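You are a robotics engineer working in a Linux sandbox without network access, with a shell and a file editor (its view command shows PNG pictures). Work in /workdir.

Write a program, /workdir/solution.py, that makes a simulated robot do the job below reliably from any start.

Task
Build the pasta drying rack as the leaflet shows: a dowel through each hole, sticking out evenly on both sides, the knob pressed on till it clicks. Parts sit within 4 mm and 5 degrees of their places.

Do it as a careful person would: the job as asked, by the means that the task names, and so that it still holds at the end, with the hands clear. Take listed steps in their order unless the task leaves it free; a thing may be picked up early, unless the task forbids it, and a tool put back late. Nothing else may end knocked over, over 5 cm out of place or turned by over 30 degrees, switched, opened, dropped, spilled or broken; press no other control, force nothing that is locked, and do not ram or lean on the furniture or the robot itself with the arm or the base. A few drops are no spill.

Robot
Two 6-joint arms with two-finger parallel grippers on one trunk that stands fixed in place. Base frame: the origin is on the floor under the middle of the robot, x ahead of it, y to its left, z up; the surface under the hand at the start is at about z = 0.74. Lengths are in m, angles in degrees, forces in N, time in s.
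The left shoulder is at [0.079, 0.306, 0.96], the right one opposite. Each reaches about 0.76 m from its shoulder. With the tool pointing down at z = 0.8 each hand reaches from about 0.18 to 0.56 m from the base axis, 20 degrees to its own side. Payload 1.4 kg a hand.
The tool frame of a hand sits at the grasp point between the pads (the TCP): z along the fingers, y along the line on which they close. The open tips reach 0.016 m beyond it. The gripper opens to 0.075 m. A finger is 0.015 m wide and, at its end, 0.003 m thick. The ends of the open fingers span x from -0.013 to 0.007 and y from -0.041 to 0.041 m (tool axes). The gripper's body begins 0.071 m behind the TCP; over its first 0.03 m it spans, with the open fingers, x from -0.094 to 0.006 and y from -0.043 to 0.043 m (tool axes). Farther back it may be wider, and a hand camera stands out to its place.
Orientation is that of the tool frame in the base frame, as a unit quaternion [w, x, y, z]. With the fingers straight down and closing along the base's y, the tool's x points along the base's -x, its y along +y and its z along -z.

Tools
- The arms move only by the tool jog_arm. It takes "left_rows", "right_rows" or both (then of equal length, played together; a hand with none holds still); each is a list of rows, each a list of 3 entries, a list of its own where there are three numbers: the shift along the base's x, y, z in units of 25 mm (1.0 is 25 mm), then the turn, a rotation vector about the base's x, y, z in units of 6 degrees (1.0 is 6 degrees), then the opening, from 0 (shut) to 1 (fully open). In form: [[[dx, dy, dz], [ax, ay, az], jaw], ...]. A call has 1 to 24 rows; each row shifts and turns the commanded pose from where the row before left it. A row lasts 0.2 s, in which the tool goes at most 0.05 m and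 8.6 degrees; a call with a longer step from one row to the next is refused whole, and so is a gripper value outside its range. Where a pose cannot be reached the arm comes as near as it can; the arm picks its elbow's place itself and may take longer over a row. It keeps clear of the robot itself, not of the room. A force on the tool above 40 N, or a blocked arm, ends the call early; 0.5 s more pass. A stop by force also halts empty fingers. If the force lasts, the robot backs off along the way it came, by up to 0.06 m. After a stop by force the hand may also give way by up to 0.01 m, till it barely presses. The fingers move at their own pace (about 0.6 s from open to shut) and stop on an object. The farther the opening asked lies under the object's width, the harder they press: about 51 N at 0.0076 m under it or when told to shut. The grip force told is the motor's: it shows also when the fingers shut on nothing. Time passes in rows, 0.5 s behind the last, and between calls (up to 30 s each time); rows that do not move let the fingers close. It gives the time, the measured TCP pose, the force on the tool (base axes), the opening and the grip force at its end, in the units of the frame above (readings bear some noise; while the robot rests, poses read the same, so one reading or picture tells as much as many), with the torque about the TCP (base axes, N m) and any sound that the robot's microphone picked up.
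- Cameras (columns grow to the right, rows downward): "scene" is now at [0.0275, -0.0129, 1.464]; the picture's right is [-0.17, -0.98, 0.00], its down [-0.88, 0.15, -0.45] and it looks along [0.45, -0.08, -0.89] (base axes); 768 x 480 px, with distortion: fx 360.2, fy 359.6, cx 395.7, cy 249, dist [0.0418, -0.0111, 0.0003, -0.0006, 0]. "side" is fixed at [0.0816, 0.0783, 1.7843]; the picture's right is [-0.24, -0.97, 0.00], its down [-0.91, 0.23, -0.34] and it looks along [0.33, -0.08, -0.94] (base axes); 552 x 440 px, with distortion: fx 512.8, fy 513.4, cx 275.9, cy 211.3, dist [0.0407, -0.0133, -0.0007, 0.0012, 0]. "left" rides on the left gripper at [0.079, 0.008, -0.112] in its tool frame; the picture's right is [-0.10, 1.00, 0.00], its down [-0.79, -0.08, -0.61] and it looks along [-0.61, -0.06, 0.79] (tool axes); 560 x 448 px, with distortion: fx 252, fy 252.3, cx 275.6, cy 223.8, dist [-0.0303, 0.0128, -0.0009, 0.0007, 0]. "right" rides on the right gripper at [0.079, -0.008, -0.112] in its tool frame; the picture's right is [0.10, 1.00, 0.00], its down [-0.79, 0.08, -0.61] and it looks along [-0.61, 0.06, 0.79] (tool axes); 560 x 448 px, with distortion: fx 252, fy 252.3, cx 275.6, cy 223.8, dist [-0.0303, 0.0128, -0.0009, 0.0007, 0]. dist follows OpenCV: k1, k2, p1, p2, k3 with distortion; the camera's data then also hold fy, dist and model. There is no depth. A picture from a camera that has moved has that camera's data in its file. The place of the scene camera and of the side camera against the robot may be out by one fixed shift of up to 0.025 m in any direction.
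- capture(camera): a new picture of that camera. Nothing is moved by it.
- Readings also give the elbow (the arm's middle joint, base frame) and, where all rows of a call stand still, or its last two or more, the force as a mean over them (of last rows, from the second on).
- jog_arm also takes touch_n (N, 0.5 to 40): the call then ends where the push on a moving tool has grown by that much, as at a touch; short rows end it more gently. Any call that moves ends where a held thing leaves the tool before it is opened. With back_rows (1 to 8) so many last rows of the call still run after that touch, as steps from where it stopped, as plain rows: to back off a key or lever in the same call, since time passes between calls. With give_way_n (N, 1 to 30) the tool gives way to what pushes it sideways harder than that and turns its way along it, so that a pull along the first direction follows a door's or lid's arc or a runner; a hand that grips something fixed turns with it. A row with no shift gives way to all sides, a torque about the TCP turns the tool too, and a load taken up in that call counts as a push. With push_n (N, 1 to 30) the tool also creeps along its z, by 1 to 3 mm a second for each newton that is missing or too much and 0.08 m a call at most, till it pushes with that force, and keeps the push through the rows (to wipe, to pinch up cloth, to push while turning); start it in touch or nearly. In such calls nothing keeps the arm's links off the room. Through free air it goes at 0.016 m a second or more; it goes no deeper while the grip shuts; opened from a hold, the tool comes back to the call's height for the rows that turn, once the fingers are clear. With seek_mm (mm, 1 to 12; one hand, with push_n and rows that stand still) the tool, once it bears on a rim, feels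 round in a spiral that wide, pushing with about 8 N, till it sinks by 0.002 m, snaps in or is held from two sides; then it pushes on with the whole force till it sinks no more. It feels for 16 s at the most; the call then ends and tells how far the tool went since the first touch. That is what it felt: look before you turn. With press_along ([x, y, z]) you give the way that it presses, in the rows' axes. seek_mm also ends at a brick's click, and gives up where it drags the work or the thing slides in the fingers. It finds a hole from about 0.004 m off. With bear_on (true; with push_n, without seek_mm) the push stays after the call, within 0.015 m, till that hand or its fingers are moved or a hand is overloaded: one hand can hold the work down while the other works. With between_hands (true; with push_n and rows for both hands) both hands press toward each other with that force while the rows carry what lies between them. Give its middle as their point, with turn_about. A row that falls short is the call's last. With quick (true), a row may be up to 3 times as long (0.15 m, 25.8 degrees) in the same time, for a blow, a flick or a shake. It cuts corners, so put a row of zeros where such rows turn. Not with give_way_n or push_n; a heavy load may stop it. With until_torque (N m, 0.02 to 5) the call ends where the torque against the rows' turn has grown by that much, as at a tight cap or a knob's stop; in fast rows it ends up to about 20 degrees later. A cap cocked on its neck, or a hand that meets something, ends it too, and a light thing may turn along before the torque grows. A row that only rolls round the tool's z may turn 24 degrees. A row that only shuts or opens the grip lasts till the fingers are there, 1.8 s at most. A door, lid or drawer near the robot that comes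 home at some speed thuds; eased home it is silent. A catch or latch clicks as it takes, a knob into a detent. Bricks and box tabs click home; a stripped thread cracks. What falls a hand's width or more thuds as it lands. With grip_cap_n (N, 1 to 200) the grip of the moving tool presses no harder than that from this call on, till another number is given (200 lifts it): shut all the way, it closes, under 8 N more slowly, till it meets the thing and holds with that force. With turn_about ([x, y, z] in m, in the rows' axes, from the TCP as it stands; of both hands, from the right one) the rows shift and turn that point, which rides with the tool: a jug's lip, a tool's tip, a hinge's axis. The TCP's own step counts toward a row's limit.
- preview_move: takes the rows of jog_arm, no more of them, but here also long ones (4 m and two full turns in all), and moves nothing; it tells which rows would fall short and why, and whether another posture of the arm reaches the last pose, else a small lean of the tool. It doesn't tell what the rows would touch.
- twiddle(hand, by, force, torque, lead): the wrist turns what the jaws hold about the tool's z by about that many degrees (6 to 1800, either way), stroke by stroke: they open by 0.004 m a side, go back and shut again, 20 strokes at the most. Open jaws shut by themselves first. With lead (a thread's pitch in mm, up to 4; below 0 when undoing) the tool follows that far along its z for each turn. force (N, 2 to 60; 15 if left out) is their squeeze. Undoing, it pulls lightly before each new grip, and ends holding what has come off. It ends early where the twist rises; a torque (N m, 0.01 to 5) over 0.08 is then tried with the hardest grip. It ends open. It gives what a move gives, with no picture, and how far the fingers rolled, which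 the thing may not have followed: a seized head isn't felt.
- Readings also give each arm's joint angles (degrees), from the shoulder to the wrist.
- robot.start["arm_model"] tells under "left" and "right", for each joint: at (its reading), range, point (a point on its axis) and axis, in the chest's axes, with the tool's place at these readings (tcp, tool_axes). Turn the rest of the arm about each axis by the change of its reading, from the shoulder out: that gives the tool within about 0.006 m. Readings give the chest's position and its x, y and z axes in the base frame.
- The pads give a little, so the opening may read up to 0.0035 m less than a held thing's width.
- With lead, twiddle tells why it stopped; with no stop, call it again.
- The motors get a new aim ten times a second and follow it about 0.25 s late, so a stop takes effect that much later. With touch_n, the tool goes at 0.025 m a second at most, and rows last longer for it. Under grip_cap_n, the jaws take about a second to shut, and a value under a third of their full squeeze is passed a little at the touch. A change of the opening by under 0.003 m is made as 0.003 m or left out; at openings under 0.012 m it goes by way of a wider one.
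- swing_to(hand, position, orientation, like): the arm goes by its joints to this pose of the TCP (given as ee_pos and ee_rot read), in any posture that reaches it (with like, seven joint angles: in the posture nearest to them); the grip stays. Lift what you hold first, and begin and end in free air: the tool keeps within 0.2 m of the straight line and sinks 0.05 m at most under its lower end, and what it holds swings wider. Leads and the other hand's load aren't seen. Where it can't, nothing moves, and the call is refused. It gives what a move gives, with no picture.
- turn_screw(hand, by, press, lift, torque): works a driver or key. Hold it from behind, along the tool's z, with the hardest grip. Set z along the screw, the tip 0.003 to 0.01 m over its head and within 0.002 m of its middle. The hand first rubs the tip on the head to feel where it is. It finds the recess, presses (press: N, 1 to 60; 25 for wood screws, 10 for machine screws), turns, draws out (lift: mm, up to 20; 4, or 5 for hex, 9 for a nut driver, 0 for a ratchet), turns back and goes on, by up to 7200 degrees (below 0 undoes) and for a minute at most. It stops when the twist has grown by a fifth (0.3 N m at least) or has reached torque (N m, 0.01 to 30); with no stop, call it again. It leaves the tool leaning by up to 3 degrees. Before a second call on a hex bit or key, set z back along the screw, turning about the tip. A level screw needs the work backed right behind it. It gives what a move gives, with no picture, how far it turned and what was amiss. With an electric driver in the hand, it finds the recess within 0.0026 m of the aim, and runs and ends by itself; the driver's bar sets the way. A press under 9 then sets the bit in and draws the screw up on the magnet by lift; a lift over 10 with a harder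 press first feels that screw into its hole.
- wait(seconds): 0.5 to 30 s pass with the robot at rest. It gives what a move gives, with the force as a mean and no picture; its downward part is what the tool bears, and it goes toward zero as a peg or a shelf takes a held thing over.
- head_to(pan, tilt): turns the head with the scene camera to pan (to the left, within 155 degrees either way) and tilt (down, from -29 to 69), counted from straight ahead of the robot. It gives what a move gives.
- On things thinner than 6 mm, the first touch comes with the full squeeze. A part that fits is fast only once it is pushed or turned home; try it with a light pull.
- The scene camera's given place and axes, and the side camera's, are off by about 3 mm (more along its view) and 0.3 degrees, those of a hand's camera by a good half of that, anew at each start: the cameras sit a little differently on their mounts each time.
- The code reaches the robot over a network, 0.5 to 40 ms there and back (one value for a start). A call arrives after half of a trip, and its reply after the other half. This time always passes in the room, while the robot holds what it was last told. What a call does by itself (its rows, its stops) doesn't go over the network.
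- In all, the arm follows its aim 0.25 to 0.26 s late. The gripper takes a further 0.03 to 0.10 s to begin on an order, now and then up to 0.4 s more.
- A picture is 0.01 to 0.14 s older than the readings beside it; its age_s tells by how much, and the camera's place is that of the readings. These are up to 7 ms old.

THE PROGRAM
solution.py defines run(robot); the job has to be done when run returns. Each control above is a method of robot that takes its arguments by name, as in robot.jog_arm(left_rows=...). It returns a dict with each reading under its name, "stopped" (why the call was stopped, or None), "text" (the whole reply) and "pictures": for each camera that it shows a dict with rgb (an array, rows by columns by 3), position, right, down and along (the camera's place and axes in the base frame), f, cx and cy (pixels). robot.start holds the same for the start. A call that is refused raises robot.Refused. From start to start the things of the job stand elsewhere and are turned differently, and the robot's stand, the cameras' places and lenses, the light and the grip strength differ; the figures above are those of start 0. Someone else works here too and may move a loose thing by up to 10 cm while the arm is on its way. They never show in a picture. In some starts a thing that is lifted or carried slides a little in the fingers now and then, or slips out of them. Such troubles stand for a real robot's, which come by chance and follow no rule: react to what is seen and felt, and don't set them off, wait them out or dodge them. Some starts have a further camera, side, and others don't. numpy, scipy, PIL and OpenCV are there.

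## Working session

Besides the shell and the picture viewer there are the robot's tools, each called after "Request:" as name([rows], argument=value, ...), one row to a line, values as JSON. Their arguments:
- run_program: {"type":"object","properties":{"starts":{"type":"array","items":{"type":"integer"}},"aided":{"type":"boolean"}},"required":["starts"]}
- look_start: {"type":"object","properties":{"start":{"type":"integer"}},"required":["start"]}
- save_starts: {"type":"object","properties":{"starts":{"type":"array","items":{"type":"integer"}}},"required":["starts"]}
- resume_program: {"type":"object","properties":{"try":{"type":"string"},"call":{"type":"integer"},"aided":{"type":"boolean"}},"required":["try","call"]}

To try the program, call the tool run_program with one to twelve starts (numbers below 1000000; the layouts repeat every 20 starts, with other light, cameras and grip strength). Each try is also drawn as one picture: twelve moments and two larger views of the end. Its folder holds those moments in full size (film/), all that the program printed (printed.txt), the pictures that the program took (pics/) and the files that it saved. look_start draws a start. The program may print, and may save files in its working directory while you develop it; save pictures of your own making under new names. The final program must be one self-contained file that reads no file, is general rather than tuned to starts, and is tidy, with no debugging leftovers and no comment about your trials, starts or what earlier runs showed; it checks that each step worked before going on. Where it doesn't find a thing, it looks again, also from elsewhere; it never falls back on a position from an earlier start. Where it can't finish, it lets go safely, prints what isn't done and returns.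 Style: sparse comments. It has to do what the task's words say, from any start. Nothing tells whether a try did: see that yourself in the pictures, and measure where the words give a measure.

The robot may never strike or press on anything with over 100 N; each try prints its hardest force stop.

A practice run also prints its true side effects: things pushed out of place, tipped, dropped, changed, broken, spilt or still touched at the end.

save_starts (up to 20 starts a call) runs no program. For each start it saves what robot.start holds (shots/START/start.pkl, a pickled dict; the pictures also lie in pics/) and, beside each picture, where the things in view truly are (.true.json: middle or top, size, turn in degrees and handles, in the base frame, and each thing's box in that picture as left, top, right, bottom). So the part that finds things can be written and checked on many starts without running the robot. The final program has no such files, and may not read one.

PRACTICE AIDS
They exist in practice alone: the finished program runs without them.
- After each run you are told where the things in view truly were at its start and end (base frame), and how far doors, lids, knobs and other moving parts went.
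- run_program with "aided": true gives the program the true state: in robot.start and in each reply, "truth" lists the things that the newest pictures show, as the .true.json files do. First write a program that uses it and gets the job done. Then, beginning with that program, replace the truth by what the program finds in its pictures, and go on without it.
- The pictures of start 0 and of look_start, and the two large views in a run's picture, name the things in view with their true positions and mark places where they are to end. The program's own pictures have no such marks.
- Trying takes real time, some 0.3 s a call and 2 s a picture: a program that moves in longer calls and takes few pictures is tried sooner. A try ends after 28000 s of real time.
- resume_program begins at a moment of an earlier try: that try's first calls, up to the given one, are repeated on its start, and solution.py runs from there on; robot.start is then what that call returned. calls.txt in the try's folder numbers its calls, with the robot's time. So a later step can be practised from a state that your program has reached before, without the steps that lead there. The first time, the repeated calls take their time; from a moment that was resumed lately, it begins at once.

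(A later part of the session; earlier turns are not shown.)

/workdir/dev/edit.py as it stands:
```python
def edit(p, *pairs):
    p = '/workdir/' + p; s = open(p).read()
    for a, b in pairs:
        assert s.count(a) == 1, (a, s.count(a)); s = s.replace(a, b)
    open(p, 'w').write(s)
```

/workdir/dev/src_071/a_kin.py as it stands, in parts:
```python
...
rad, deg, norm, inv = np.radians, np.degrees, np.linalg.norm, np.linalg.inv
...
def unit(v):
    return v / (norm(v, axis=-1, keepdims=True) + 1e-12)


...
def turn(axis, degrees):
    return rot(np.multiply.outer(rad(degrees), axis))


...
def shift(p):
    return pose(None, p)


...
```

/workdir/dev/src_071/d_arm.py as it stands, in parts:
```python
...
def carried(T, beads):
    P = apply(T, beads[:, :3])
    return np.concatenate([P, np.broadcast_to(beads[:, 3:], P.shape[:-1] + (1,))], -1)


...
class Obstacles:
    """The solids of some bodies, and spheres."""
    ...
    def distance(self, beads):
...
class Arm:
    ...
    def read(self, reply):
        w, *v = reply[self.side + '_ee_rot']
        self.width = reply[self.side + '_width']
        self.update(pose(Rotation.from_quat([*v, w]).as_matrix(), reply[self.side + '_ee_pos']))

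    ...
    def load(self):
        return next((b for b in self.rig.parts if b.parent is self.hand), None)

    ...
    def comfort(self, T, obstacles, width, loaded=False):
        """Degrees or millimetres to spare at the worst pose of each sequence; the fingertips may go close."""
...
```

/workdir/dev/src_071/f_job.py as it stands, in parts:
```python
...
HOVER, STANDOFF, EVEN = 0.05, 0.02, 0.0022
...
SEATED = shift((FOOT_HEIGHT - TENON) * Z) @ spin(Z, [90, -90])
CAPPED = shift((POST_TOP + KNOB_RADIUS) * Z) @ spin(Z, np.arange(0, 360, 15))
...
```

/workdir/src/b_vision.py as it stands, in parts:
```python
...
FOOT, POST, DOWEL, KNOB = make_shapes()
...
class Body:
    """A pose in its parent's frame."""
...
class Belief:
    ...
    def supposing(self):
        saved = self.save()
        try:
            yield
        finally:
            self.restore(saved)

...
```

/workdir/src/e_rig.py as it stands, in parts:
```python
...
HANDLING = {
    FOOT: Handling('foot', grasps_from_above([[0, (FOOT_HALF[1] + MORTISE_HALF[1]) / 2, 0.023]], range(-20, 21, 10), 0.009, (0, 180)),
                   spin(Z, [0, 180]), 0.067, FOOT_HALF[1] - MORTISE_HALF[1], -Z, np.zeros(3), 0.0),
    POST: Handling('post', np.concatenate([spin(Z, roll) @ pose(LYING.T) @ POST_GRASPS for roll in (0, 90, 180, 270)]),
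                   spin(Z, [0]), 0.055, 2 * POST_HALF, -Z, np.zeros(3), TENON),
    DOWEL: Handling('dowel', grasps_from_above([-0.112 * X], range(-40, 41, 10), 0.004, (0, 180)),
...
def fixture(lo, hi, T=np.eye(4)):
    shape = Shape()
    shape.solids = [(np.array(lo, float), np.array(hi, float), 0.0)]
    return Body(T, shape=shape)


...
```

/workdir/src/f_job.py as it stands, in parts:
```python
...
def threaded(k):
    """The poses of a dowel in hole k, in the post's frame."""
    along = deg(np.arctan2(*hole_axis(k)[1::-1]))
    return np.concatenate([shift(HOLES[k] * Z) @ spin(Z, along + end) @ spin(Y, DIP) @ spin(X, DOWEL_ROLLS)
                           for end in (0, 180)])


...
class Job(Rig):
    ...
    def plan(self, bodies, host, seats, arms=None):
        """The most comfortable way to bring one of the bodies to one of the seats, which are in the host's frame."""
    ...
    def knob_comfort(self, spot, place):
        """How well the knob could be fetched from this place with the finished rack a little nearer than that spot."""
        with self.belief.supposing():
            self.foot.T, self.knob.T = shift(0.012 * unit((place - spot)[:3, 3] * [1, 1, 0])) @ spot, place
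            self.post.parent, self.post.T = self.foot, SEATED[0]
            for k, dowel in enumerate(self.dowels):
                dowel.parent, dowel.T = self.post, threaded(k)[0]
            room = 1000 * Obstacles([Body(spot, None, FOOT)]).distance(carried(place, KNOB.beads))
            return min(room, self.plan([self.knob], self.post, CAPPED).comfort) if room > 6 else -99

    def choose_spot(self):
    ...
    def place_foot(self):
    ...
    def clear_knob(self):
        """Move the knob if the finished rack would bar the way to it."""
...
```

```bash
cd /workdir && cat src/[a-f]_*.py > dev/cur.py && cat > dev/an71.py <<'E'
import pickle,glob,io
exec(open('/workdir/dev/cur.py').read())
np.set_printoptions(precision=1,suppress=True,linewidth=200)
class Up(pickle.Unpickler):
    def persistent_load(self, n): return None if n == 'robot' else globals()[n]
J,*_=Up(open('runs/083_start31/ck16.pkl','rb')).load()
k=J.knob; print(k.place*1e3, J.plan([k],J.post,CAPPED).comfort)
T=shift(np.outer([0,HOVER],Z))@(shift(k.place)@KNOB_HANDS)[:,None]
for name,extra in (('no rests',[]),('rests',J.rests)):
    ob=Obstacles([b for b in J.standing if b is not k]+J.fixtures+extra)
    for arm in J.arms:
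        e=arm.comfort(T,ob,.055).reshape(24,-1); print(name,arm.side,'by tilt',e.max(0),'n>1',(e>1).sum())
E
python dev/an71.py
```

```text
[ 446.2 -285.4  755.9] -99
no rests left by tilt [-20.2 -20.2 -20.2 -20.2 -20.2 -20.2 -20.2 -20.2 -20.2 -20.2 -20.2 -20.2] n>1 0
no rests right by tilt [ -1.4  -6.8  -2.7  -4.    0.2  -0.3  -2.4  -6.2 -10.2  -0.5  -6.2   4.1] n>1 2
rests left by tilt [-20.2 -20.2 -20.2 -20.2 -20.2 -20.2 -20.2 -20.2 -20.2 -20.2 -20.2 -20.2] n>1 0
rests right by tilt [ -4.5  -6.8  -2.7  -4.    0.2  -0.3  -2.4  -6.2 -10.2  -0.5  -6.2  -1.6] n>1 0
```

```bash
cd /workdir && ls runs/*/ck7.pkl | sed 's/.*runs.//; s/.ck7.pkl//' | awk -F'_start' '{l=$2%20; last[l]=$0} END{for(k in last) print k, last[k]}' | sort -n | tr '\n' ';'; grep -l "choose_spot" dev/an*.py; cat dev/an61.py | head -50; nproc
```

```text
0 065_start100;1 080_start21;2 066_start102;3 081_start63;4 069_start124;5 080_start5;6 059_start26;7 059_start27;8 080_start8;9 069_start129;10 066_start110;11 083_start31;12 064_start72;13 070_start133;14 080_start14;15 064_start75;16 064_start76;17 069_start117;18 066_start118;19 064_start79;dev/an59.py
dev/an60.py
exec(open('/workdir/dev/rec.py').read())
import sys, inspect, textwrap
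src = open('/workdir/src/b_vision.py').read()
body = textwrap.dedent(src[src.index('    def measure(self, reach):'):src.index('    def equations(self):')])
def variant(px):
    new = body.replace("own = kinds[rows, :, self.colour]", f"own = kinds[rows, :, self.colour]\n    own = np.maximum(own, (self.colour == RED)[:, None] * view.sample(view.kinds[..., RED], at - {px} * self.normal[:, None]))")
    d = {}; exec(new, globals(), d); return d['measure']
V = [variant(p) for p in (0, 1, 2)]
rows = []
for run in sys.argv[2:]:
    try: files(run)
    except AssertionError: continue
    for r in records(run):
        if 'k' not in r['things'] or r['step'] not in (6, 17) and r['things']['k'][1] is None or r['step'] > 17: continue
        if r['bodies'] and r['bodies'][0] != 'k': continue
        for v in views_of(run, r):
            if v.name == 'scene': continue
            out = []
            for m in V:
                _measure = m; th = things_of(r); T0 = th['k'].T
                B = Belief(); B.forget(th['k'], spread(1, 0.3)); f = B.fit([v], [th['k']], list(th.values()))[th['k']]
                d = (th['k'].T - T0)[:3, 3] @ v.eye.world[:3, :3] * 1e3
                out += [*f, *d]
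            if out[1] >= 10: rows.append((run, v.n, r['things']['k'][1] is not None, out))
pickle.dump(rows, open(sys.argv[1], 'wb'))
2
```

```bash
cd /workdir && cat > dev/an72.py <<'E'
import pickle,glob,io,sys
exec(open('/workdir/dev/cur.py').read())
np.set_printoptions(precision=0,suppress=True,linewidth=200)
class Up(pickle.Unpickler):
    def persistent_load(self, n): return None if n == 'robot' else globals()[n]
fs={}
for f in sorted(glob.glob('runs/0[5-8]*/ck7.pkl')):
    if '080_' not in f: fs[int(f.split('start')[1].split('/')[0])%20]=f
def comfort(J,spot,place):
    with J.belief.supposing():
        J.foot.T,J.knob.T=spot,place
        J.post.parent,J.post.T=J.foot,SEATED[0]
        for k,d in enumerate(J.dowels): d.parent,d.T=J.post,threaded(k)[0]
        return J.plan([J.knob],J.post,CAPPED).comfort
if __name__=='__main__':
  for l,f in sorted(fs.items()):
    J,*_=Up(open(f,'rb')).load()
    if J.knob.parent is not None: print(l,'held'); continue
    spot,place=J.foot.T,J.knob.T
    around=[comfort(J,shift(0.02*turn(Z,a)@X)@spot,place) for a in range(45,405,90)]
    print('%2d'%l,f.split('/')[1],spot[:2,3]*1e3,place[:2,3]*1e3,'now %.0f'%J.knob_comfort(spot,place),'nominal %.0f'%comfort(J,spot,place),np.array(around),flush=True)
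E
python dev/an72.py
```

```text
 0 065_start100 [ 422. -147.] [287. -73.] now 11 nominal 17 [ 18.  17. -99.  18.]
 1 070_start141 [ 351. -123.] [ 230. -155.] now -99 nominal 3 [ 17. -99. -99.   0.]
 2 066_start102 [ 289. -182.] [ 429. -137.] now 15 nominal 18 [ 9. 18. 17.  1.]
 3 081_start63 [322. -72.] [454. -74.] now -99 nominal 7 [-99.   7.  13.   6.]
 4 069_start124 [331. -25.] [ 240. -115.] now -99 nominal -99 [-99.   6. -99. -99.]
 5 068_start105 [ 291. -113.] [ 296. -249.] now 18 nominal 18 [18. 18. 18. 18.]
 6 059_start26 [ 339. -125.] [ 460. -254.] now 18 nominal 18 [ 18.  18. -15.   8.]
 7 059_start27 [301. -26.] [ 327. -146.] now 11 nominal 18 [18. 18.  7. 13.]
 8 066_start108 [396. -35.] [251. -32.] now 11 nominal 17 [18.  8. 12. 18.]
 9 069_start129 [560. -51.] [360.   3.] now 8 nominal 3 [-20.   7.  13.  -2.]
10 066_start110 [ 470. -101.] [ 576. -227.] now 9 nominal 17 [ 18.  18. -99.   2.]
11 083_start31 [ 355. -165.] [ 447. -272.] now -99 nominal -99 [ 18.  14. -99. -99.]
12 064_start72 [422.  26.] [318. -43.] now -99 nominal 1 [ 14. -99. -99.   5.]
13 070_start133 [409. -22.] [269. -32.] now 18 nominal 18 [18.  1. 17. 18.]
14 070_start134 [331. -36.] [248.  86.] now 18 nominal 18 [-99.   7.  18.  18.]
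15 064_start75 [417. -38.] [540. -52.] now -99 nominal -99 [-99 -99 -99 -99]
16 064_start76 [ 332. -136.] [ 234. -220.] now -99 nominal -99 [-99 -99 -99 -99]
17 069_start117 [483. -52.] [329. -61.] now 18 nominal 18 [18. 18. 18. 18.]
18 066_start118 [450. -12.] [ 314. -111.] now 2 nominal 8 [18. 18.  5. 18.]
19 064_start79 [309. -83.] [ 425. -123.] now -99 nominal -99 [-99. -99. -13. -99.]
```

```bash
cd /workdir && python - <<'E'
import glob,re,numpy as np
out=[]
for f in sorted(glob.glob('runs/0[5-7]*/log.txt')):
    L=open(f).read(); P=re.findall(r'TRUE post \[\s*([-\d.]+)\s+([-\d.]+)\s+889',L)
    if len(P)<8 or int(f[5:8])<57: continue
    P=np.array(P,float); d=np.linalg.norm(P-P[0],axis=1).max(); out.append((round(d),f.split('/')[1],L.count('JAM')))
print(len(out)); print(sorted(out,reverse=True)[:16])
E
```

```text
17
[(10, '059_start14', 0), (7, '064_start73', 0), (6, '059_start10', 0), (1, '064_start78', 1), (1, '064_start71', 0), (1, '059_start28', 0), (1, '059_start27', 0), (1, '059_start26', 1), (1, '059_start25', 0), (1, '059_start23', 2), (1, '059_start16', 0), (1, '059_start15', 0), (1, '059_start11', 0), (1, '058_start13', 1), (0, '064_start75', 0), (0, '063_start23', 0)]
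```

```bash
cd /workdir && python - <<'E'
import glob,re,numpy as np
out=[]
for f in sorted(glob.glob('runs/0[5-7]*/log.txt')):
    L=open(f).read(); P=re.findall(r'slide .* foot \[\s*([-\d.]+)\s+([-\d.]+)',L)
    if len(P)<8 or int(f[5:8])<57: continue
    P=np.cumsum(np.array(P,float),0); d=np.linalg.norm(P,axis=1).max(); out.append((round(d),f.split('/')[1],L.count('JAM')))
print(len(out)); print(sorted(out,reverse=True)[:12])
E
grep -c . runs/074_start6*/printed.txt | tr '\n' ' '
```

```text
17
[(6, '064_start71', 0), (6, '059_start11', 0), (5, '063_start23', 0), (5, '059_start25', 0), (5, '059_start23', 2), (5, '059_start14', 0), (4, '059_start28', 0), (4, '059_start27', 0), (3, '064_start78', 1), (3, '064_start75', 0), (3, '059_start16', 0), (2, '059_start26', 1)]
runs/074_start60/printed.txt:0 runs/074_start61/printed.txt:0 runs/074_start62/printed.txt:0 runs/074_start63/printed.txt:7 runs/074_start64/printed.txt:0 runs/074_start65/printed.txt:0 runs/074_start66/printed.txt:0 runs/074_start67/printed.txt:1 runs/074_start68/printed.txt:0 runs/074_start69/printed.txt:0 
```

```bash
cd /workdir && cp dev/cur.py dev/cur_old.py && python - <<'E'
exec(open('dev/edit.py').read())
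edit('src/f_job.py',
('''        """How well the knob could be fetched from this place with the finished rack a little nearer than that spot."""
        with self.belief.supposing():
            self.foot.T, self.knob.T = shift(0.012 * unit((place - spot)[:3, 3] * [1, 1, 0])) @ spot, place
            self.post.parent, self.post.T = self.foot, SEATED[0]
            for k, dowel in enumerate(self.dowels):
                dowel.parent, dowel.T = self.post, threaded(k)[0]
            room = 1000 * Obstacles([Body(spot, None, FOOT)]).distance(carried(place, KNOB.beads))
            return min(room, self.plan([self.knob], self.post, CAPPED).comfort) if room > 6 else -99
''','''        """How well the knob could be fetched from this place with the finished rack a little off that spot."""
        worst = 1000 * Obstacles([Body(spot, None, FOOT)]).distance(carried(place, KNOB.beads))
        worst = worst if worst > 6 else -99
        with self.belief.supposing():
            self.knob.T, self.post.parent, self.post.T = place, self.foot, SEATED[0]
            for k, dowel in enumerate(self.dowels):
                dowel.parent, dowel.T = self.post, threaded(k)[0]
            for way in turn(Z, [0, 75, -75]) @ unit((place - spot)[:3, 3] * [1, 1, 0]):
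                if worst > 0:
                    self.foot.T = shift(0.014 * way) @ spot
                    worst = min(worst, self.plan([self.knob], self.post, CAPPED).comfort)
        return worst
'''))
E
cat src/[a-f]_*.py > dev/cur.py; cat > dev/an73.py <<'E'
import pickle,glob,io,sys,time
exec(open(sys.argv[1]).read())
np.set_printoptions(precision=0,suppress=True,linewidth=200)
class Up(pickle.Unpickler):
    def persistent_load(self, n): return None if n == 'robot' else globals()[n]
fs={}
for f in sorted(glob.glob('runs/0[5-8]*/ck5.pkl')):
    if '080_' not in f and '079_' not in f: fs[int(f.split('start')[1].split('/')[0])%20]=f
def comfort(J,spot,place):
    with J.belief.supposing():
        J.foot.T,J.knob.T=spot,place
        J.post.parent,J.post.T=J.foot,SEATED[0]
        for k,d in enumerate(J.dowels): d.parent,d.T=J.post,threaded(k)[0]
        return J.plan([J.knob],J.post,CAPPED).comfort
for l,f in sorted(fs.items()):
    J,*_=Up(open(f,'rb')).load(); moves=[]; t=time.process_time()
    J.rests+=[fixture([-.083,-.004,-.02],[.083,.004,-.003],d.world) for d in J.dowels]
    def move(b,place): moves.append(HANDLING[b.shape].name[0]); b.T=place
    J.move=move
    try: J.place_foot()
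    except Trouble as e: print(l,e); continue
    J.post.parent,J.post.T=J.foot,SEATED[0]; J.clear_knob(); t=time.process_time()-t
    spot,place=J.foot.T,J.knob.T
    print('%2d'%l,spot[:2,3]*1e3,J.first.side[0],place[:2,3]*1e3,''.join(moves),np.array([comfort(J,shift(0.015*turn(Z,a)@X)@spot,place) for a in range(45,405,90)]),'%.0fs'%t,flush=True)
E
(OMP_NUM_THREADS=1 timeout 3000 python dev/an73.py dev/cur_old.py > v/old.txt 2>&1 &  OMP_NUM_THREADS=1 timeout 3000 python dev/an73.py dev/cur.py > v/new.txt 2>&1; wait); paste v/old.txt v/new.txt | column -t -s$'\t' 2>/dev/null || paste v/old.txt v/new.txt
```

```text
 0 [ 420. -147.] l [287. -75.] f [ 18.  14. -20.  15.] 7s	 0 [ 490. -123.] l [287. -75.] f [18. 18. 18. 18.] 10s
 1 [ 360. -103.] l [485.  22.] kfk [13.  2. 18. 18.] 9s	 1 [ 360. -103.] l [290.  22.] kfk [17. 18. 18. 18.] 11s
 2 [ 290. -182.] r [ 430. -136.] kf [16. 18. 18. 11.] 7s	 2 [ 290. -182.] r [ 430. -136.] kf [16. 18. 18. 11.] 8s
 3 [320. -71.] l [445.  51.] fk [ 9.  4. 18. 18.] 7s	 3 [320. -71.] l [460.  66.] fk [18. 18. 18. 18.] 9s
 4 [330. -27.] l [235. 102.] fk [ 2. 17. 18. 17.] 9s	 4 [330. -27.] l [250. 102.] fk [14. 18. 18. 18.] 10s
 5 [ 290. -115.] l [ 295. -251.] kf [18. 18. 18. 18.] 7s	 5 [ 290. -115.] l [ 295. -251.] kf [18. 18. 18. 18.] 8s
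 6 [ 340. -123.] l [ 460. -254.] kf [ 18.  18. -14.  17.] 9s	 6 [ 340. -123.] l [ 490. -269.] kf [18. 18. 18. 18.] 10s
 7 [300. -24.] l [ 326. -148.] f [18. 18. 15. 17.] 5s	 7 [300. -24.] l [ 326. -148.] f [18. 18. 15. 17.] 7s
 8 [394. -34.] l [249. -36.] kf [18. 10.  8. 18.] 6s	 8 [394. -34.] l [249. -36.] kf [18. 10.  8. 18.] 7s
 9 [561. -50.] r [362.   2.]  [-11.   6.  11.  -1.] 3s	 9 [485. -36.] r [362.   2.] f [18. 13. 18. 18.] 5s
10 [ 459. -101.] l [ 559. -230.] fk [18. 18. 14. 14.] 16s	10 [ 459. -101.] l [ 559. -230.] fk [18. 18. 14. 14.] 25s
11 [ 355. -164.] l [ 430. -286.] fk [18. 18.  6. 14.] 6s	11 [ 355. -164.] l [ 445. -301.] fk [18. 18. 18. 18.] 6s
12 [420.  27.] l [275. -38.] fk [18. 12. 11. 18.] 9s	12 [420.  27.] l [275. -38.] fk [18. 12. 11. 18.] 10s
13 [398. -23.] l [ 358. -155.] kf [18. 18. 18. 18.] 9s	13 [398. -23.] l [ 358. -155.] kf [18. 18. 18. 18.] 9s
14 [300. -85.] l [235.  41.] fk [18. 18. 18. 18.] 7s	14 [300. -85.] l [235.  41.] fk [18. 18. 18. 18.] 8s
15 [417. -38.] l [ 482. -155.] fk [18. 18.  7. 12.] 7s	15 [417. -38.] l [527. 100.] fk [18. 18. 18. 18.] 8s
16 [ 330. -134.] l [ 235. -263.] fk [18. 18. 14. 12.] 6s	16 [ 330. -134.] l [ 235. -278.] fk [18. 18. 16. 16.] 7s
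17 [485. -53.] r [330. -62.] f [18. 18. 18. 18.] 6s	17 [485. -53.] r [330. -62.] f [18. 18. 18. 18.] 7s
18 [455. -19.] l [ 314. -114.] f [18. 18. 12. 18.] 4s	18 [455. -19.] l [ 314. -114.] f [18. 18. 12. 18.] 6s
19 [310. -82.] l [ 280. -218.] fk [18. 18. 18. 15.] 8s	19 [310. -82.] l [ 280. -218.] fk [18. 18. 18. 15.] 8s
```

```bash
cd /workdir && diff <(cat src/[a-f]_*.py) dev/cur.py && grep -n "def knob_lean" -A78 src/f_job.py
```

```text
599:    def knob_lean(self):
600-        """Look from several sides how the loose knob lies."""
601-        knob, at, misfit, novelty = self.knob, self.knob.place, 0, 1
602-        points = at + 0.025 * np.array([X, Y, -X, -Y])
603-        arm, Q, eyes = max(((arm, *arm.viewpoints(points, 0.13, 0.22)) for arm in self.arms), key=lambda option: len(option[1]))
604-        knob.T, sides = shift(at), unit(eyes - at)
605-        hidden = sum(b.shape.hides(apply(inv(b.world), at), apply(inv(b.world), eyes), 0.008) for b in self.things if b is not knob)
606-        arm.other.park()
607-        for _ in range(4):
608-            k = arm.visit(Q, novelty - 0.3 * hidden - 3 * norm(eyes - at, axis=1))
609-            novelty = np.minimum(novelty, norm(sides - sides[k], axis=1))
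610-            self.confirm([arm], [knob])
611-            misfit = misfit + knob_misfit(self.picture(arm), knob, KNOB_LEANS[..., 2], self.things)
612-        return KNOB_LEANS[misfit.argmin()]
613-
614-    def turn_knob(self, lean):
615-        """Put the toppled knob down with the hand leaning another way: upright, or lying so that it can be stood up next."""
616-        knob, R = self.knob, KNOB_HANDS[:, :3, :3]
617-        places = np.concatenate([shift([knob.place]), self.rng.permutation(self.free_places(self.foot.T, 0.025))[:60]])
618-        T = shift(np.outer([0, HOVER], Z)) @ (places @ KNOB_HANDS[:, None])[:, :, None]
619-        obstacles = Obstacles([b for b in self.standing if b is not knob] + self.fixtures + self.rests)
620-        ease = np.array([arm.comfort(T, obstacles, HANDLING[KNOB].opening) for arm in self.arms])  # by arm, hand pose and place
621-        risk = 60 / np.clip(ease, 0.01, 15)
622-
623-        def outcomes(top):
624-            """Where the top points and how far it leans, by the hand's pose in taking and in putting down."""
625-            after = np.einsum('gi,hji->ghj', top @ R, R)
626-            return after, deg(np.arccos(np.clip(after[..., 2], -1, 1)))
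627-
628-        def prospect(top):
629-            held = np.minimum(ease.max(2)[:, None], 20 - outcomes(top)[1]).max(2)
630-            return np.clip(np.minimum(ease, held[..., None]).max((0, 1)), -10, 10)
631-
632-        puts = [np.full(len(places), 30), *map(prospect, KNOB_LIES)] - 2 * risk[:, :, None]
633-        after, leans = outcomes(lean[:, 2])
634-        lies = (leans > 20) * (1 + (after @ KNOB_LIES.T).argmax(2))
635-        scores = puts.max(3)[:, np.arange(len(R)), lies] - risk[:, :, :1] - 0.5 * abs(leans - 70 * (lies > 0))
636-        a, take, put = np.unravel_index(scores.argmax(), scores.shape)
637-        if scores.max() < -150:
638-            raise Trouble('the toppled knob cannot be reached')
639-        knob.T = pose(lean, knob.place)
640-        self.pick(Plan(ease[a, take, 0], self.arms[a], knob, np.eye(4), pose(lean.T) @ KNOB_HANDS[take], None))
641-        self.put_down(self.arms[a], places[puts[a, put, lies[take, put]].argmax()] @ pose(R[put] @ R[take].T @ lean))
642-
643-    def right_knob(self):
644-        for _ in range(6):
645-            self.require([self.knob])
646-            self.empty_hands()
647-            lean = self.knob_lean()
648-            if lean[2, 2] > 0.9:
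649-                self.knob_upset = False
650-                return self.clear_knob()
651-            self.turn_knob(lean)
652-        raise Trouble('the knob will not stand upright')
653-
654-    def press_knob(self):
655-        if self.clicked:
656-            return
657-        if self.knob_upset:
658-            self.right_knob()
659-        plan = self.fetch([self.knob], self.post, CAPPED)
660-        if self.knob_upset:
661-            raise Trouble('the knob has shifted and may have toppled')
662-        arm, self.sounds, self.knob_upset = plan.arm, [], True  # any further try begins with a look at the knob
663-        self.enter(plan, self.post, [(0.007, 0), (0.05, 0)])
664-        steady = arm.told
665-        try:
666-            for _ in range(14):
667-                if any(word in ''.join(self.sounds) for word in ('snap', 'click')):
668-                    self.clicked = True
669-                    break
670-                arm.bear(-3 * Z, steady)
671-        finally:
672-            arm.shift(gap(arm.told, arm.aim), 0.008)
673-            if arm.load and not self.clicked:
674-                arm.shift(0.03 * Z, 0.006)
675-        if not self.clicked:
676-            raise Trouble('the knob did not click')
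677-        self.release(arm, self.post)
```

```bash
cd /workdir && ls src dev | head -80 && cat dev/mk.sh && wc -l src/*.py && md5sum solution.py dev/final_071.py dev/cur.py
```

```text
dev:
an1.pkl
an1.py
an10.py
an11.py
an12.py
an13.py
an14.py
an15.py
an16.py
an17.py
an18.py
an19.py
an2.py
an20.py
an21.py
an22.py
an23.py
an24.py
an25.py
an26.py
an27.py
an28.py
an29.pkl
an29.py
an3.py
an30.py
an31.py
an32.py
an33.py
an34.py
an35.py
an36.py
an4.py
an40.py
an41.py
an42.py
an43.py
an44.py
an45.py
an46.py
an47.py
an48.py
an49.py
an5.py
an50.py
an51.py
an52.py
an53.py
an54.py
an55.py
an56.py
an57.py
an58.py
an59.py
an6.py
an60.py
an61.py
an63.py
an64.py
an65.py
an66.py
an67.py
an68.py
an69.py
an70.py
an71.py
an72.py
an73.py
b_vision_035.py
ck.py
col.py
collect.py
cur.py
cur_old.py
e18a.py
edit.py
end1.py
exp1.py
exp10.py
#!/bin/bash
# mk.sh            -> final;  mk.sh 'G.stop=5; ...' -> with dev hook
cd /workdir; cat src/[a-f]_*.py > solution.py
if [ $# -gt 0 ]; then cat dev/hook.py >> solution.py; for l in "$@"; do if [ -f "dev/$l.py" ]; then cat dev/$l.py >> solution.py; else echo "$l" >> solution.py; fi; done; fi
python -m py_compile solution.py
   131 src/a_kin.py
   532 src/b_vision.py
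    96 src/c_find.py
   339 src/d_arm.py
   245 src/e_rig.py
   736 src/f_job.py
  2079 total
318a98e173f2d75748aaaf4df4b71f7e  solution.py
318a98e173f2d75748aaaf4df4b71f7e  dev/final_071.py
a5287fb1efcaf3f640dd6ad055e5a7a0  dev/cur.py
```

```bash
cd /workdir && sed -n 1,420p src/f_job.py
```

```text
# ---------------------------------------------------------------- the job

HOVER, STANDOFF = 0.05, 0.02
EVEN, EVEN_ENOUGH = 0.0022, 0.003  # how far off its middle a dowel may be, at first and after repeated corrections
DIP = 1.6  # degrees; the loose post leans away from a push and would lock on a level dowel
DOWEL_ROLLS = np.outer([-1, 1], range(45, 91, 15)).ravel()
DOWEL_SIGHTS = [(-0.003, 0), (-0.06, 0), (-0.003, -0.03)]
SEATED = shift((FOOT_HEIGHT - TENON) * Z) @ spin(Z, [90, -90])
CAPPED = shift((POST_TOP + KNOB_RADIUS) * Z) @ spin(Z, np.arange(0, 360, 15))
FOOT_RIM = np.array([[*p[:2], z, 0] for p in FOOT.rims[0] if p[2] < 0.001 for z in (0.001, 0.017)])
KNOB_HANDS = grasps_from_above([0 * X], range(-40, 49, 8), 0.005, range(0, 360, 15))
KNOB_LEANS = (turn(Z, np.arange(0, 360, 10))[:, None] @ turn(Y, np.r_[0, 10, 70:181:10])).reshape(-1, 3, 3)
KNOB_LIES = turn(Z, np.arange(0, 360, 15)) @ turn(Y, 79) @ Z  # where its top points when it lies on its side
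Plan = namedtuple('Plan', 'comfort arm body turn grasp seat')


def threaded(k):
    """The poses of a dowel in hole k, in the post's frame."""
    along = deg(np.arctan2(*hole_axis(k)[1::-1]))
    return np.concatenate([shift(HOLES[k] * Z) @ spin(Z, along + end) @ spin(Y, DIP) @ spin(X, DOWEL_ROLLS)
                           for end in (0, 180)])


def off_table(T):
    """The hand's pose, raised as far as needed to keep its fingertips off the table."""
    lowest = apply(T, [[-0.011, 0, 0.016], [0.005, 0, 0.016]])[..., 2].min(-1)
    return shift(np.multiply.outer(np.maximum(TABLE + 0.001 - lowest, 0), Z)) @ T


class Job(Rig):
    def __init__(self, robot):
        super().__init__(robot)
        self.homes, self.spot, self.first, self.even, self.clicked = {}, None, self.arms[0], EVEN, False

    # Planning

    def pick_comfort(self, arm, body):
        """By turn of the body and grasp."""
        how = HANDLING[body.shape]
        T = body.world @ how.turns[:, None] @ how.grasps
        raised = off_table(T)
        ease = arm.comfort(shift(np.outer([0, HOVER / 2, HOVER], Z)) @ raised[:, :, None], arm.obstacles([body]), how.opening)
        return ease - 500 * (raised - T)[..., 2, 3]

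    def plan(self, bodies, host, seats, arms=None):
        """The most comfortable way to bring one of the bodies to one of the seats, which are in the host's frame."""
        how, best = HANDLING[bodies[0].shape], (-np.inf, Plan(-99, *[None] * 5))
        strokes = shift(-np.outer(np.linspace(0, how.depth + STANDOFF, 5), how.way))
        path = (host.world @ seats if host else seats)[:, None] @ strokes
        others = [b for b in self.things if b not in bodies and b not in (host, self.foot) and b.parent is not self.post]
        room = 1000 * Obstacles(others + self.fixtures[1:]).distance(carried(path[:, -1], bodies[0].shape.beads)) + 10
        held = [arm for arm in self.arms if arm.load in bodies]
        for arm in held or arms or self.arms:
            if held:
                bodies, grasps, ease = [arm.load], inv(arm.load.T)[None], np.full((1, 1, 1), 30.0)
            else:
                grasps, ease = how.grasps, np.array([self.pick_comfort(arm, b) for b in bodies])
            obstacles = arm.obstacles(bodies if len(bodies) == 1 else ())
            remote = np.array([[norm(b.place - self.foot.place)] for b in bodies])
            for g in np.flatnonzero(ease.max((0, 1)) > 0):
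                T = path @ grasps[g]
                fit = np.minimum(room, arm.comfort(np.concatenate([T, T[:, :1] @ shift(-0.04 * Z)], 1), obstacles, how.opening))
                comfort = np.minimum(fit.max(), 2 * ease[..., g])
                score = 2 * np.minimum(comfort, 15) + 0.4 * (fit.max() + ease[..., g]) - 150 * remote - 99 * (comfort < 0)
                b, t = np.unravel_index(score.argmax(), score.shape)
                if score.max() > best[0]:
                    best = score.max(), Plan(comfort[b, t], arm, bodies[b], how.turns[t], grasps[g], seats[fit.argmax()])
        return best[1]

    def spare_dowels(self):
        return [d for d in self.dowels if d in self.things and d.parent is not self.post]

    def footing(self, body, T):
        """The room round a body if it lay there; the knob can be moved aside."""
        loose = [b for b in self.things if b.parent is None and b not in (body, self.knob)]
        beads = FOOT_RIM if body is self.foot else body.shape.beads
        return Obstacles(loose + self.fixtures[1:] + self.rests).distance(carried(T, beads))

    def rehearse(self, spot, first, least):
        """The least comfort of building with the foot on that spot and the hands taking turns, this one first."""
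        with self.belief.supposing():
            self.knob.T = shift(-Z)
            worst = 30 if spot is self.foot.T else self.plan([self.foot], None, spot @ spin(Z, [0, 180])).comfort
            self.foot.T = spot
            for k in range(-1, len(HOLES)):
                if worst > least:
                    plan = (self.plan([self.post], self.foot, SEATED) if k < 0 else
                            self.plan(self.spare_dowels(), self.post, threaded(k), [first.other if k % 2 else first]))
                    worst = min(worst, plan.comfort)
                    if plan.body:
                        plan.body.parent, plan.body.T = self.post if k >= 0 else self.foot, plan.seat
        return worst

    def knob_comfort(self, spot, place):
        """How well the knob could be fetched from this place with the finished rack a little off that spot."""
        worst = 1000 * Obstacles([Body(spot, None, FOOT)]).distance(carried(place, KNOB.beads))
        worst = worst if worst > 6 else -99
        with self.belief.supposing():
            self.knob.T, self.post.parent, self.post.T = place, self.foot, SEATED[0]
            for k, dowel in enumerate(self.dowels):
                dowel.parent, dowel.T = self.post, threaded(k)[0]
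            for way in turn(Z, [0, 75, -75]) @ unit((place - spot)[:3, 3] * [1, 1, 0]):
                if worst > 0:
                    self.foot.T = shift(0.014 * way) @ spot
                    worst = min(worst, self.plan([self.knob], self.post, CAPPED).comfort)
        return worst

    def choose_spot(self):
        """Where the foot should stand, with room for the dowels' tails, and the hand for the first dowel."""
        (near, right), (far, left) = self.area
        spots = [self.foot.T]
        for yaw in (45, 135):
            for x in np.arange(max(near + 0.085, 0.27), far, 0.01):
                row = pose(turn(Z, yaw), [[x, y, TABLE] for y in np.arange(right, left, 0.004)])
                room = self.footing(self.foot, row)
                if room.max() > 0.009:
                    spots.append(row[np.argmax(np.minimum(room, 0.03) - 0.1 * abs(row[:, 1, 3] - (left + right) / 2))])
        best = -np.inf, self.foot.T, self.arms[0]
        for spot in spots:
            bonus = 4 * (spot is self.foot.T) + 4 * (self.knob_comfort(spot, self.knob.T) > 5) - 20 * abs(spot[0, 3] - 0.4)
            for first in self.arms:
                least, most = best[0] - bonus, 18 if spot is self.foot.T else min(18, 9 + 400 * self.footing(self.foot, spot))
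                comfort = min(self.rehearse(spot, first, least), most) if least < most else least
                if comfort > least:
                    best = comfort + bonus, spot, first
        return best[1:]

    # Moving parts

    def require(self, bodies):
        for body in bodies:
            if body not in self.things:
                raise Trouble(f'the {HANDLING[body.shape].name} cannot be found')

    def confirm(self, arms, bodies, sliding=()):
        self.require(bodies)
        knob_was = self.knob.place
        astray = self.observe([self.picture(arm) for arm in arms], bodies, sliding)
        self.knob_upset |= self.knob.parent is None and norm(self.knob.place - knob_was) > 0.008
        hard_to_see = [d for d in self.dowels if d.parent is self.post] + [a.load for a in self.arms if a.load is self.knob]
        astray = [b for b in astray if b in sliding or b not in hard_to_see]
        for body in astray:
            if body.parent is None:
                self.lose(body)
        if astray:
            raise Trouble(f'the {HANDLING[astray[0].shape].name} is not where it was')

    def mind_foot(self, arm, body):
        """Before going down to or with another part, see that nobody has moved the loose foot."""
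        place = self.foot.place
        if body is not self.foot and self.foot in self.things and not self.rack:
            self.confirm([arm, None], [self.foot])
            if norm(self.foot.place - place) > 0.015:
                raise Trouble('the foot was moved')

    def inspect(self, arm, body, at):
        """Look at a body from two sides."""
        Q, eyes = arm.viewpoints(at, 0.18, 0.28)
        sides, last = unit(eyes - at), unit(arm.eye.place - at)
        for _ in range(2):
            last = sides[arm.visit(Q, np.minimum(norm(sides - last, axis=1), 1) + 0.5 * sides[:, 2] - travel(Q, arm.q))]
            self.confirm([arm], [body])

    def grasp(self, arm, body, where, away):
        """Close the hand on a body, coming in against this direction; where() gives the hand's pose."""
        how, bodies = HANDLING[body.shape], [body] if body.parent is None else [self.foot] + self.rack
        arm.other.park()
        if self.belief.doubt(body, None, where()[:3, 3]) > 0.004:
            self.inspect(arm, body, body.place)
        arm.jaw = how.opening
        arm.go(shift(HOVER * away) @ where())
        self.mind_foot(arm, body)
        if body.parent is None:
            self.unsettle(body, 1.5)
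        self.confirm([arm], bodies)
        arm.settle(shift(0.6 * HOVER * away) @ where(), 0.002)
        self.confirm([arm], bodies)
        try:
            arm.settle(where())
            arm.grip(0)
            if not -0.005 < arm.width - how.width < 0.003:
                raise Trouble(f'the {arm.side} hand missed the {how.name}')
        except Trouble:
            arm.grip(how.opening)
            arm.shift(HOVER * away)
            if body.parent is None:
                self.lose(body)
            raise
        self.homes.setdefault(body, body.T)
        self.untouched.discard(body)
        self.belief.attach(body, arm.hand)
        self.slacken(body, 1, 0.7)

    def pick(self, plan):
        plan.body.T = plan.body.T @ plan.turn
        self.homes.pop(plan.body, None)
        self.grasp(plan.arm, plan.body, lambda: off_table(plan.body.world @ plan.grasp), Z)
        plan.arm.shift(0.02 * Z, 0.01, 0)
        plan.arm.back_off()
        self.unsettle(plan.body)
        self.observe([self.picture(plan.arm), self.picture()], [plan.body])

    def put_down(self, arm, place):
        body, how = arm.load, HANDLING[arm.load.shape]
        arm.go(shift(HOVER * Z) @ place @ inv(body.T))
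        self.mind_foot(arm, body)
        self.unsettle(body)
        self.observe([self.picture(arm), self.picture()], [body])
        arm.settle(shift(0.015 * Z) @ place @ inv(body.T), 0.002)
        arm.line(shift(-0.002 * Z) @ place @ inv(body.T), 0.005)
        body.parent, body.T = None, place
        self.belief.forget(body, spread([3, 3, 0.5], [0.1, 0.1, 2]))
        arm.grip(how.opening)
        arm.shift(HOVER * Z)
        self.confirm([arm], [body])

    def set_aside(self, arm):
        """Put what the hand holds back where it lay, or else on a free place near there."""
        body, home = arm.load, self.homes[arm.load]
        low = shift((TABLE + DOWEL_RADIUS - home[2, 3]) * Z * (body.shape is DOWEL)) @ home
        places = nudge(low, self.rng.normal(size=(2000, 6)) * [0.1, 0.1, 0, 0, 0, 0.6])
        places = np.concatenate([home[None], places[self.footing(body, places) > 0.012]])
        T, obstacles, width = places[:, None] @ inv(body.T), arm.obstacles(), HANDLING[body.shape].opening
        ease = np.minimum(arm.comfort(T, obstacles, width), arm.comfort(shift(HOVER * Z) @ T, obstacles, width, True))
        if ease.max() < 0:
            raise Trouble(f'there is no place to put the {HANDLING[body.shape].name} down')
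        self.put_down(arm, places[np.argmax(np.minimum(ease, 10) - 20 * norm(gap(places, home)[:, :3], axis=1))])

    def empty_hands(self, but=()):
        for arm in self.arms:
            if arm.load and arm.load not in but:
                self.set_aside(arm)

    def fetch(self, bodies, host, seats, rather=None):
        """Get one of the bodies into a hand so that it can reach a seat."""
        if not bodies:
            raise Trouble('no dowel can be found')
        self.require(bodies)
        self.empty_hands(bodies)
        for _ in range(4):
            plan, held = self.plan(bodies, host, seats, rather and [rather]), [arm for arm in self.arms if arm.load in bodies]
            if plan.comfort < 3:
                plan = self.plan(bodies, host, seats)
            if held and plan.comfort > 0:
                return plan
            if held:
                self.set_aside(held[0])
            elif plan.comfort > 0:
                self.pick(plan)
        raise Trouble(f'the {HANDLING[bodies[0].shape].name} cannot be brought to its place')

    def release(self, arm, host):
        body = arm.load
        self.belief.attach(body, host)
        arm.grip(HANDLING[body.shape].opening)
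        arm.shift(-0.04 * arm.T[:3, 2], 0.012)
        self.jostle()

    def watch(self, arm, points, way, poses):
        """Bring the other hand's camera to two places, at right angles round the way in and clear of these poses."""
        eye = arm.other
        Q, places = eye.viewpoints(points, 0.15, 0.32, arm.beads(arm.joints(poses), HANDLING[arm.load.shape].opening))
        sides = unit(places - points[0])
        across = unit(np.cross(sides, way))
        worth = -3 * norm(places - points[0], axis=1) - 2 * (sides @ way + 0.2) ** 2
        for body in self.things:
            if body is not arm.load:
                at, ends = apply(inv(body.world), points[0]), apply(inv(body.world), places)
                worth -= 3 * body.shape.hides(at, ends, 0.004 * (body.shape is DOWEL))
                if body.shape is arm.load.shape:
                    worth -= 0.5 * body.shape.hides(at, 2 * at - ends, 0.007)
        angle = norm(np.cross(across[:, None], across), axis=2)
        k = eye.visit(Q, worth + (worth + 1.5 * angle).max(1, initial=-9) + 0.2 * sides[:, 2] - 0.1 * travel(Q, eye.q))
        yield
        eye.visit(Q, worth + 1.5 * angle[k] - 0.1 * travel(Q, eye.q))
        yield

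    def enter(self, plan, host, sights):
        """Line the held body up with its seat and start it in; sights are points to keep in view, from the mouth."""
        arm, body, how = plan.arm, plan.body, HANDLING[plan.body.shape]
        cameras = [arm.other, arm] if body.shape is KNOB else [arm.other]
        bodies = [body, host] + [self.foot] * (host is self.post)

        def goal(short):
            return host.world @ plan.seat @ shift(-np.multiply.outer(how.depth + short, how.way))

        def miss(short):
            return apply(goal(short), how.tip) - apply(body.world, how.tip)

        def mouth_as_seen():
            return apply(inv(arm.other.eye.world) @ goal(0), how.tip)

        def approach():
            """Bring the tip to the mouth; False if it touched the host on the way."""
            start = mouth_as_seen()
            for _ in range(7):
                arm.shift(miss(0.0025), 0.004)
                self.confirm(cameras, bodies)
                if norm(mouth_as_seen() - start) > 0.0025:
                    return False
                if norm(np.cross(miss(0.0025), way)) < 0.0008 and norm(miss(0.0025)) < 0.002:
                    break
            return True

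        def stroke():
            poses = goal(np.linspace(-how.depth, STANDOFF, 5)) @ inv(body.T)
            return np.concatenate([poses, poses[:1] @ shift(-0.04 * Z)])

        def line_up():
            """Set the body straight before the mouth; False if it turned in the fingers meanwhile."""
            self.unsettle(body)
            self.jostle()
            self.observe([self.picture(arm), self.picture()], bodies, [body])
            self.unsettle(body, 0.7)
            for _ in self.watch(arm, apply(goal(0), how.tip) + np.array([way * a + Z * b for a, b in sights]), way, stroke()):
                self.confirm(cameras, bodies, [body])
                for _ in range(2):
                    if arm.comfort(stroke()[None], arm.obstacles(), how.opening)[0] < -4:
                        raise Trouble(f'the {how.name} sits askew in the {arm.side} hand')
                    if norm(gap(goal(0), body.world)[3:]) > rad(0.7) or norm(miss(0.01)) > 0.004:
                        held = body.T
                        arm.line(goal(0.01) @ inv(held))
                        self.slacken(body, 0.2, 0.15)
                        self.confirm(cameras, bodies, [body])
                        if norm(gap(body.T, held)[3:]) > rad(3):
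                            return False
            return True

        def stir_in():
            t, side = np.arange(1, 21)[:, None], unit(np.cross(way, X + Z))
            stir = np.cos(1.25 * t) * side + np.sin(1.25 * t) * np.cross(way, side)
            arm.play(shift(0.00045 * t * way + 0.0005 * np.minimum(np.minimum(t, 20 - t), 3) * stir) @ arm.aim, 0)
            arm.shift(min(0.011, how.depth / 2) * way, 0.002)
            self.jostle()
            self.slacken(body, 0.2, 0.2)
            self.confirm(cameras, bodies)
            return -miss(0) @ way > min(0.008, how.depth / 2)

        arm.other.park()
        arm.go(goal(STANDOFF) @ inv(body.T))
        self.mind_foot(arm, body)
        for _ in range(3):
            way, start, entered = goal(0)[:3, :3] @ how.way, arm.T, False
            try:
                entered = line_up() and approach() and stir_in()
            finally:
                if arm.load and not entered:
                    retreat = arm.twist if body.shape is DOWEL else arm.shift
                    retreat(min(gap(start, arm.T)[:3] @ way, -0.005) * way)
            if entered:
                return
        raise Trouble(f'the {how.name} would not go in')

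    # The steps

    def get_ready(self):
        for arm in self.arms:
            arm.park()
        self.call('head_to', pan=-5, tilt=58)
        self.call('wait', seconds=0.5)

    def move(self, body, place):
        plan = self.fetch([body], None, place @ HANDLING[body.shape].turns)
        self.put_down(plan.arm, plan.seat)

    def free_places(self, spot, least):
        """Places that leave the knob this much room when the foot stands on that spot."""
        (near, right), (far, left) = self.area
        places = shift([[x, y, TABLE + KNOB_RADIUS] for x in np.arange(max(near + 0.01, 0.19), far, 0.015)
                        for y in np.arange(right, left, 0.015)])
        room = np.minimum(self.footing(self.knob, places), Obstacles([Body(spot, None, FOOT)]).distance(carried(places, KNOB.beads)))
        return places[room > least]

    def knob_place(self, spot):
        """A free place near the knob, if possible one from which it can be fetched when the rack stands on that spot."""
        places, best = self.free_places(spot, 0.018), (0, None)
        for place in places[np.argsort(norm(places[:, :3, 3] - self.knob.place, axis=1))]:
            later = min(max(self.knob_comfort(spot, place), 1), 12)
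            if later > best[0]:
                now = self.plan([self.knob], None, place @ HANDLING[KNOB].turns).comfort
                best = (min(later, now), place) if min(later, now) > best[0] else best
            if best[0] == 12:
                break
        return best[1]

    def draw_post_near(self):
        """From far out the post can't be taken at an angle that lets the wrist stand it upright."""
        self.empty_hands()
        for _ in range(3):
            self.require([self.post])
            grasp = self.post.world @ HANDLING[POST].grasps.reshape(4, 4, -1, 4, 4)[:, 1, 2]
            grasp = grasp[grasp[:, 2, 2].argmin()]
            places = self.post.T @ shift(-np.outer([0.06, 0.045, 0.03], Z))
            places = places[self.footing(self.post, places) > 0]
            if len(places) == 0 or max(arm.chain.margin(arm.joints(grasp)) for arm in self.arms) >= 0:
                return
            self.move(self.post, places[0])

    def place_foot(self):
        self.empty_hands()
        self.require(self.parts)
        spot, self.first = self.choose_spot()
        self.spot = spot[:3, 3]
        if spot is self.foot.T:
            return
        if Obstacles([Body(spot, None, FOOT)]).distance(carried(self.knob.T, KNOB.beads)) < 0.012:
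            place = self.knob_place(spot)
            if place is None:
                raise Trouble('there is no room for the knob')
            self.move(self.knob, place)
        self.move(self.foot, spot)
        if norm(self.foot.place - self.spot) > 0.01 or abs(self.foot.T[:3, 0] @ spot[:3, 1]) > 0.1:
            raise Trouble('the foot came to stand off its spot')

    def clear_knob(self):
        """Move the knob if the finished rack would bar the way to it."""
        now = self.knob_comfort(self.foot.T, self.knob.T) if self.knob.parent is None else 30
        if now < 3:
```

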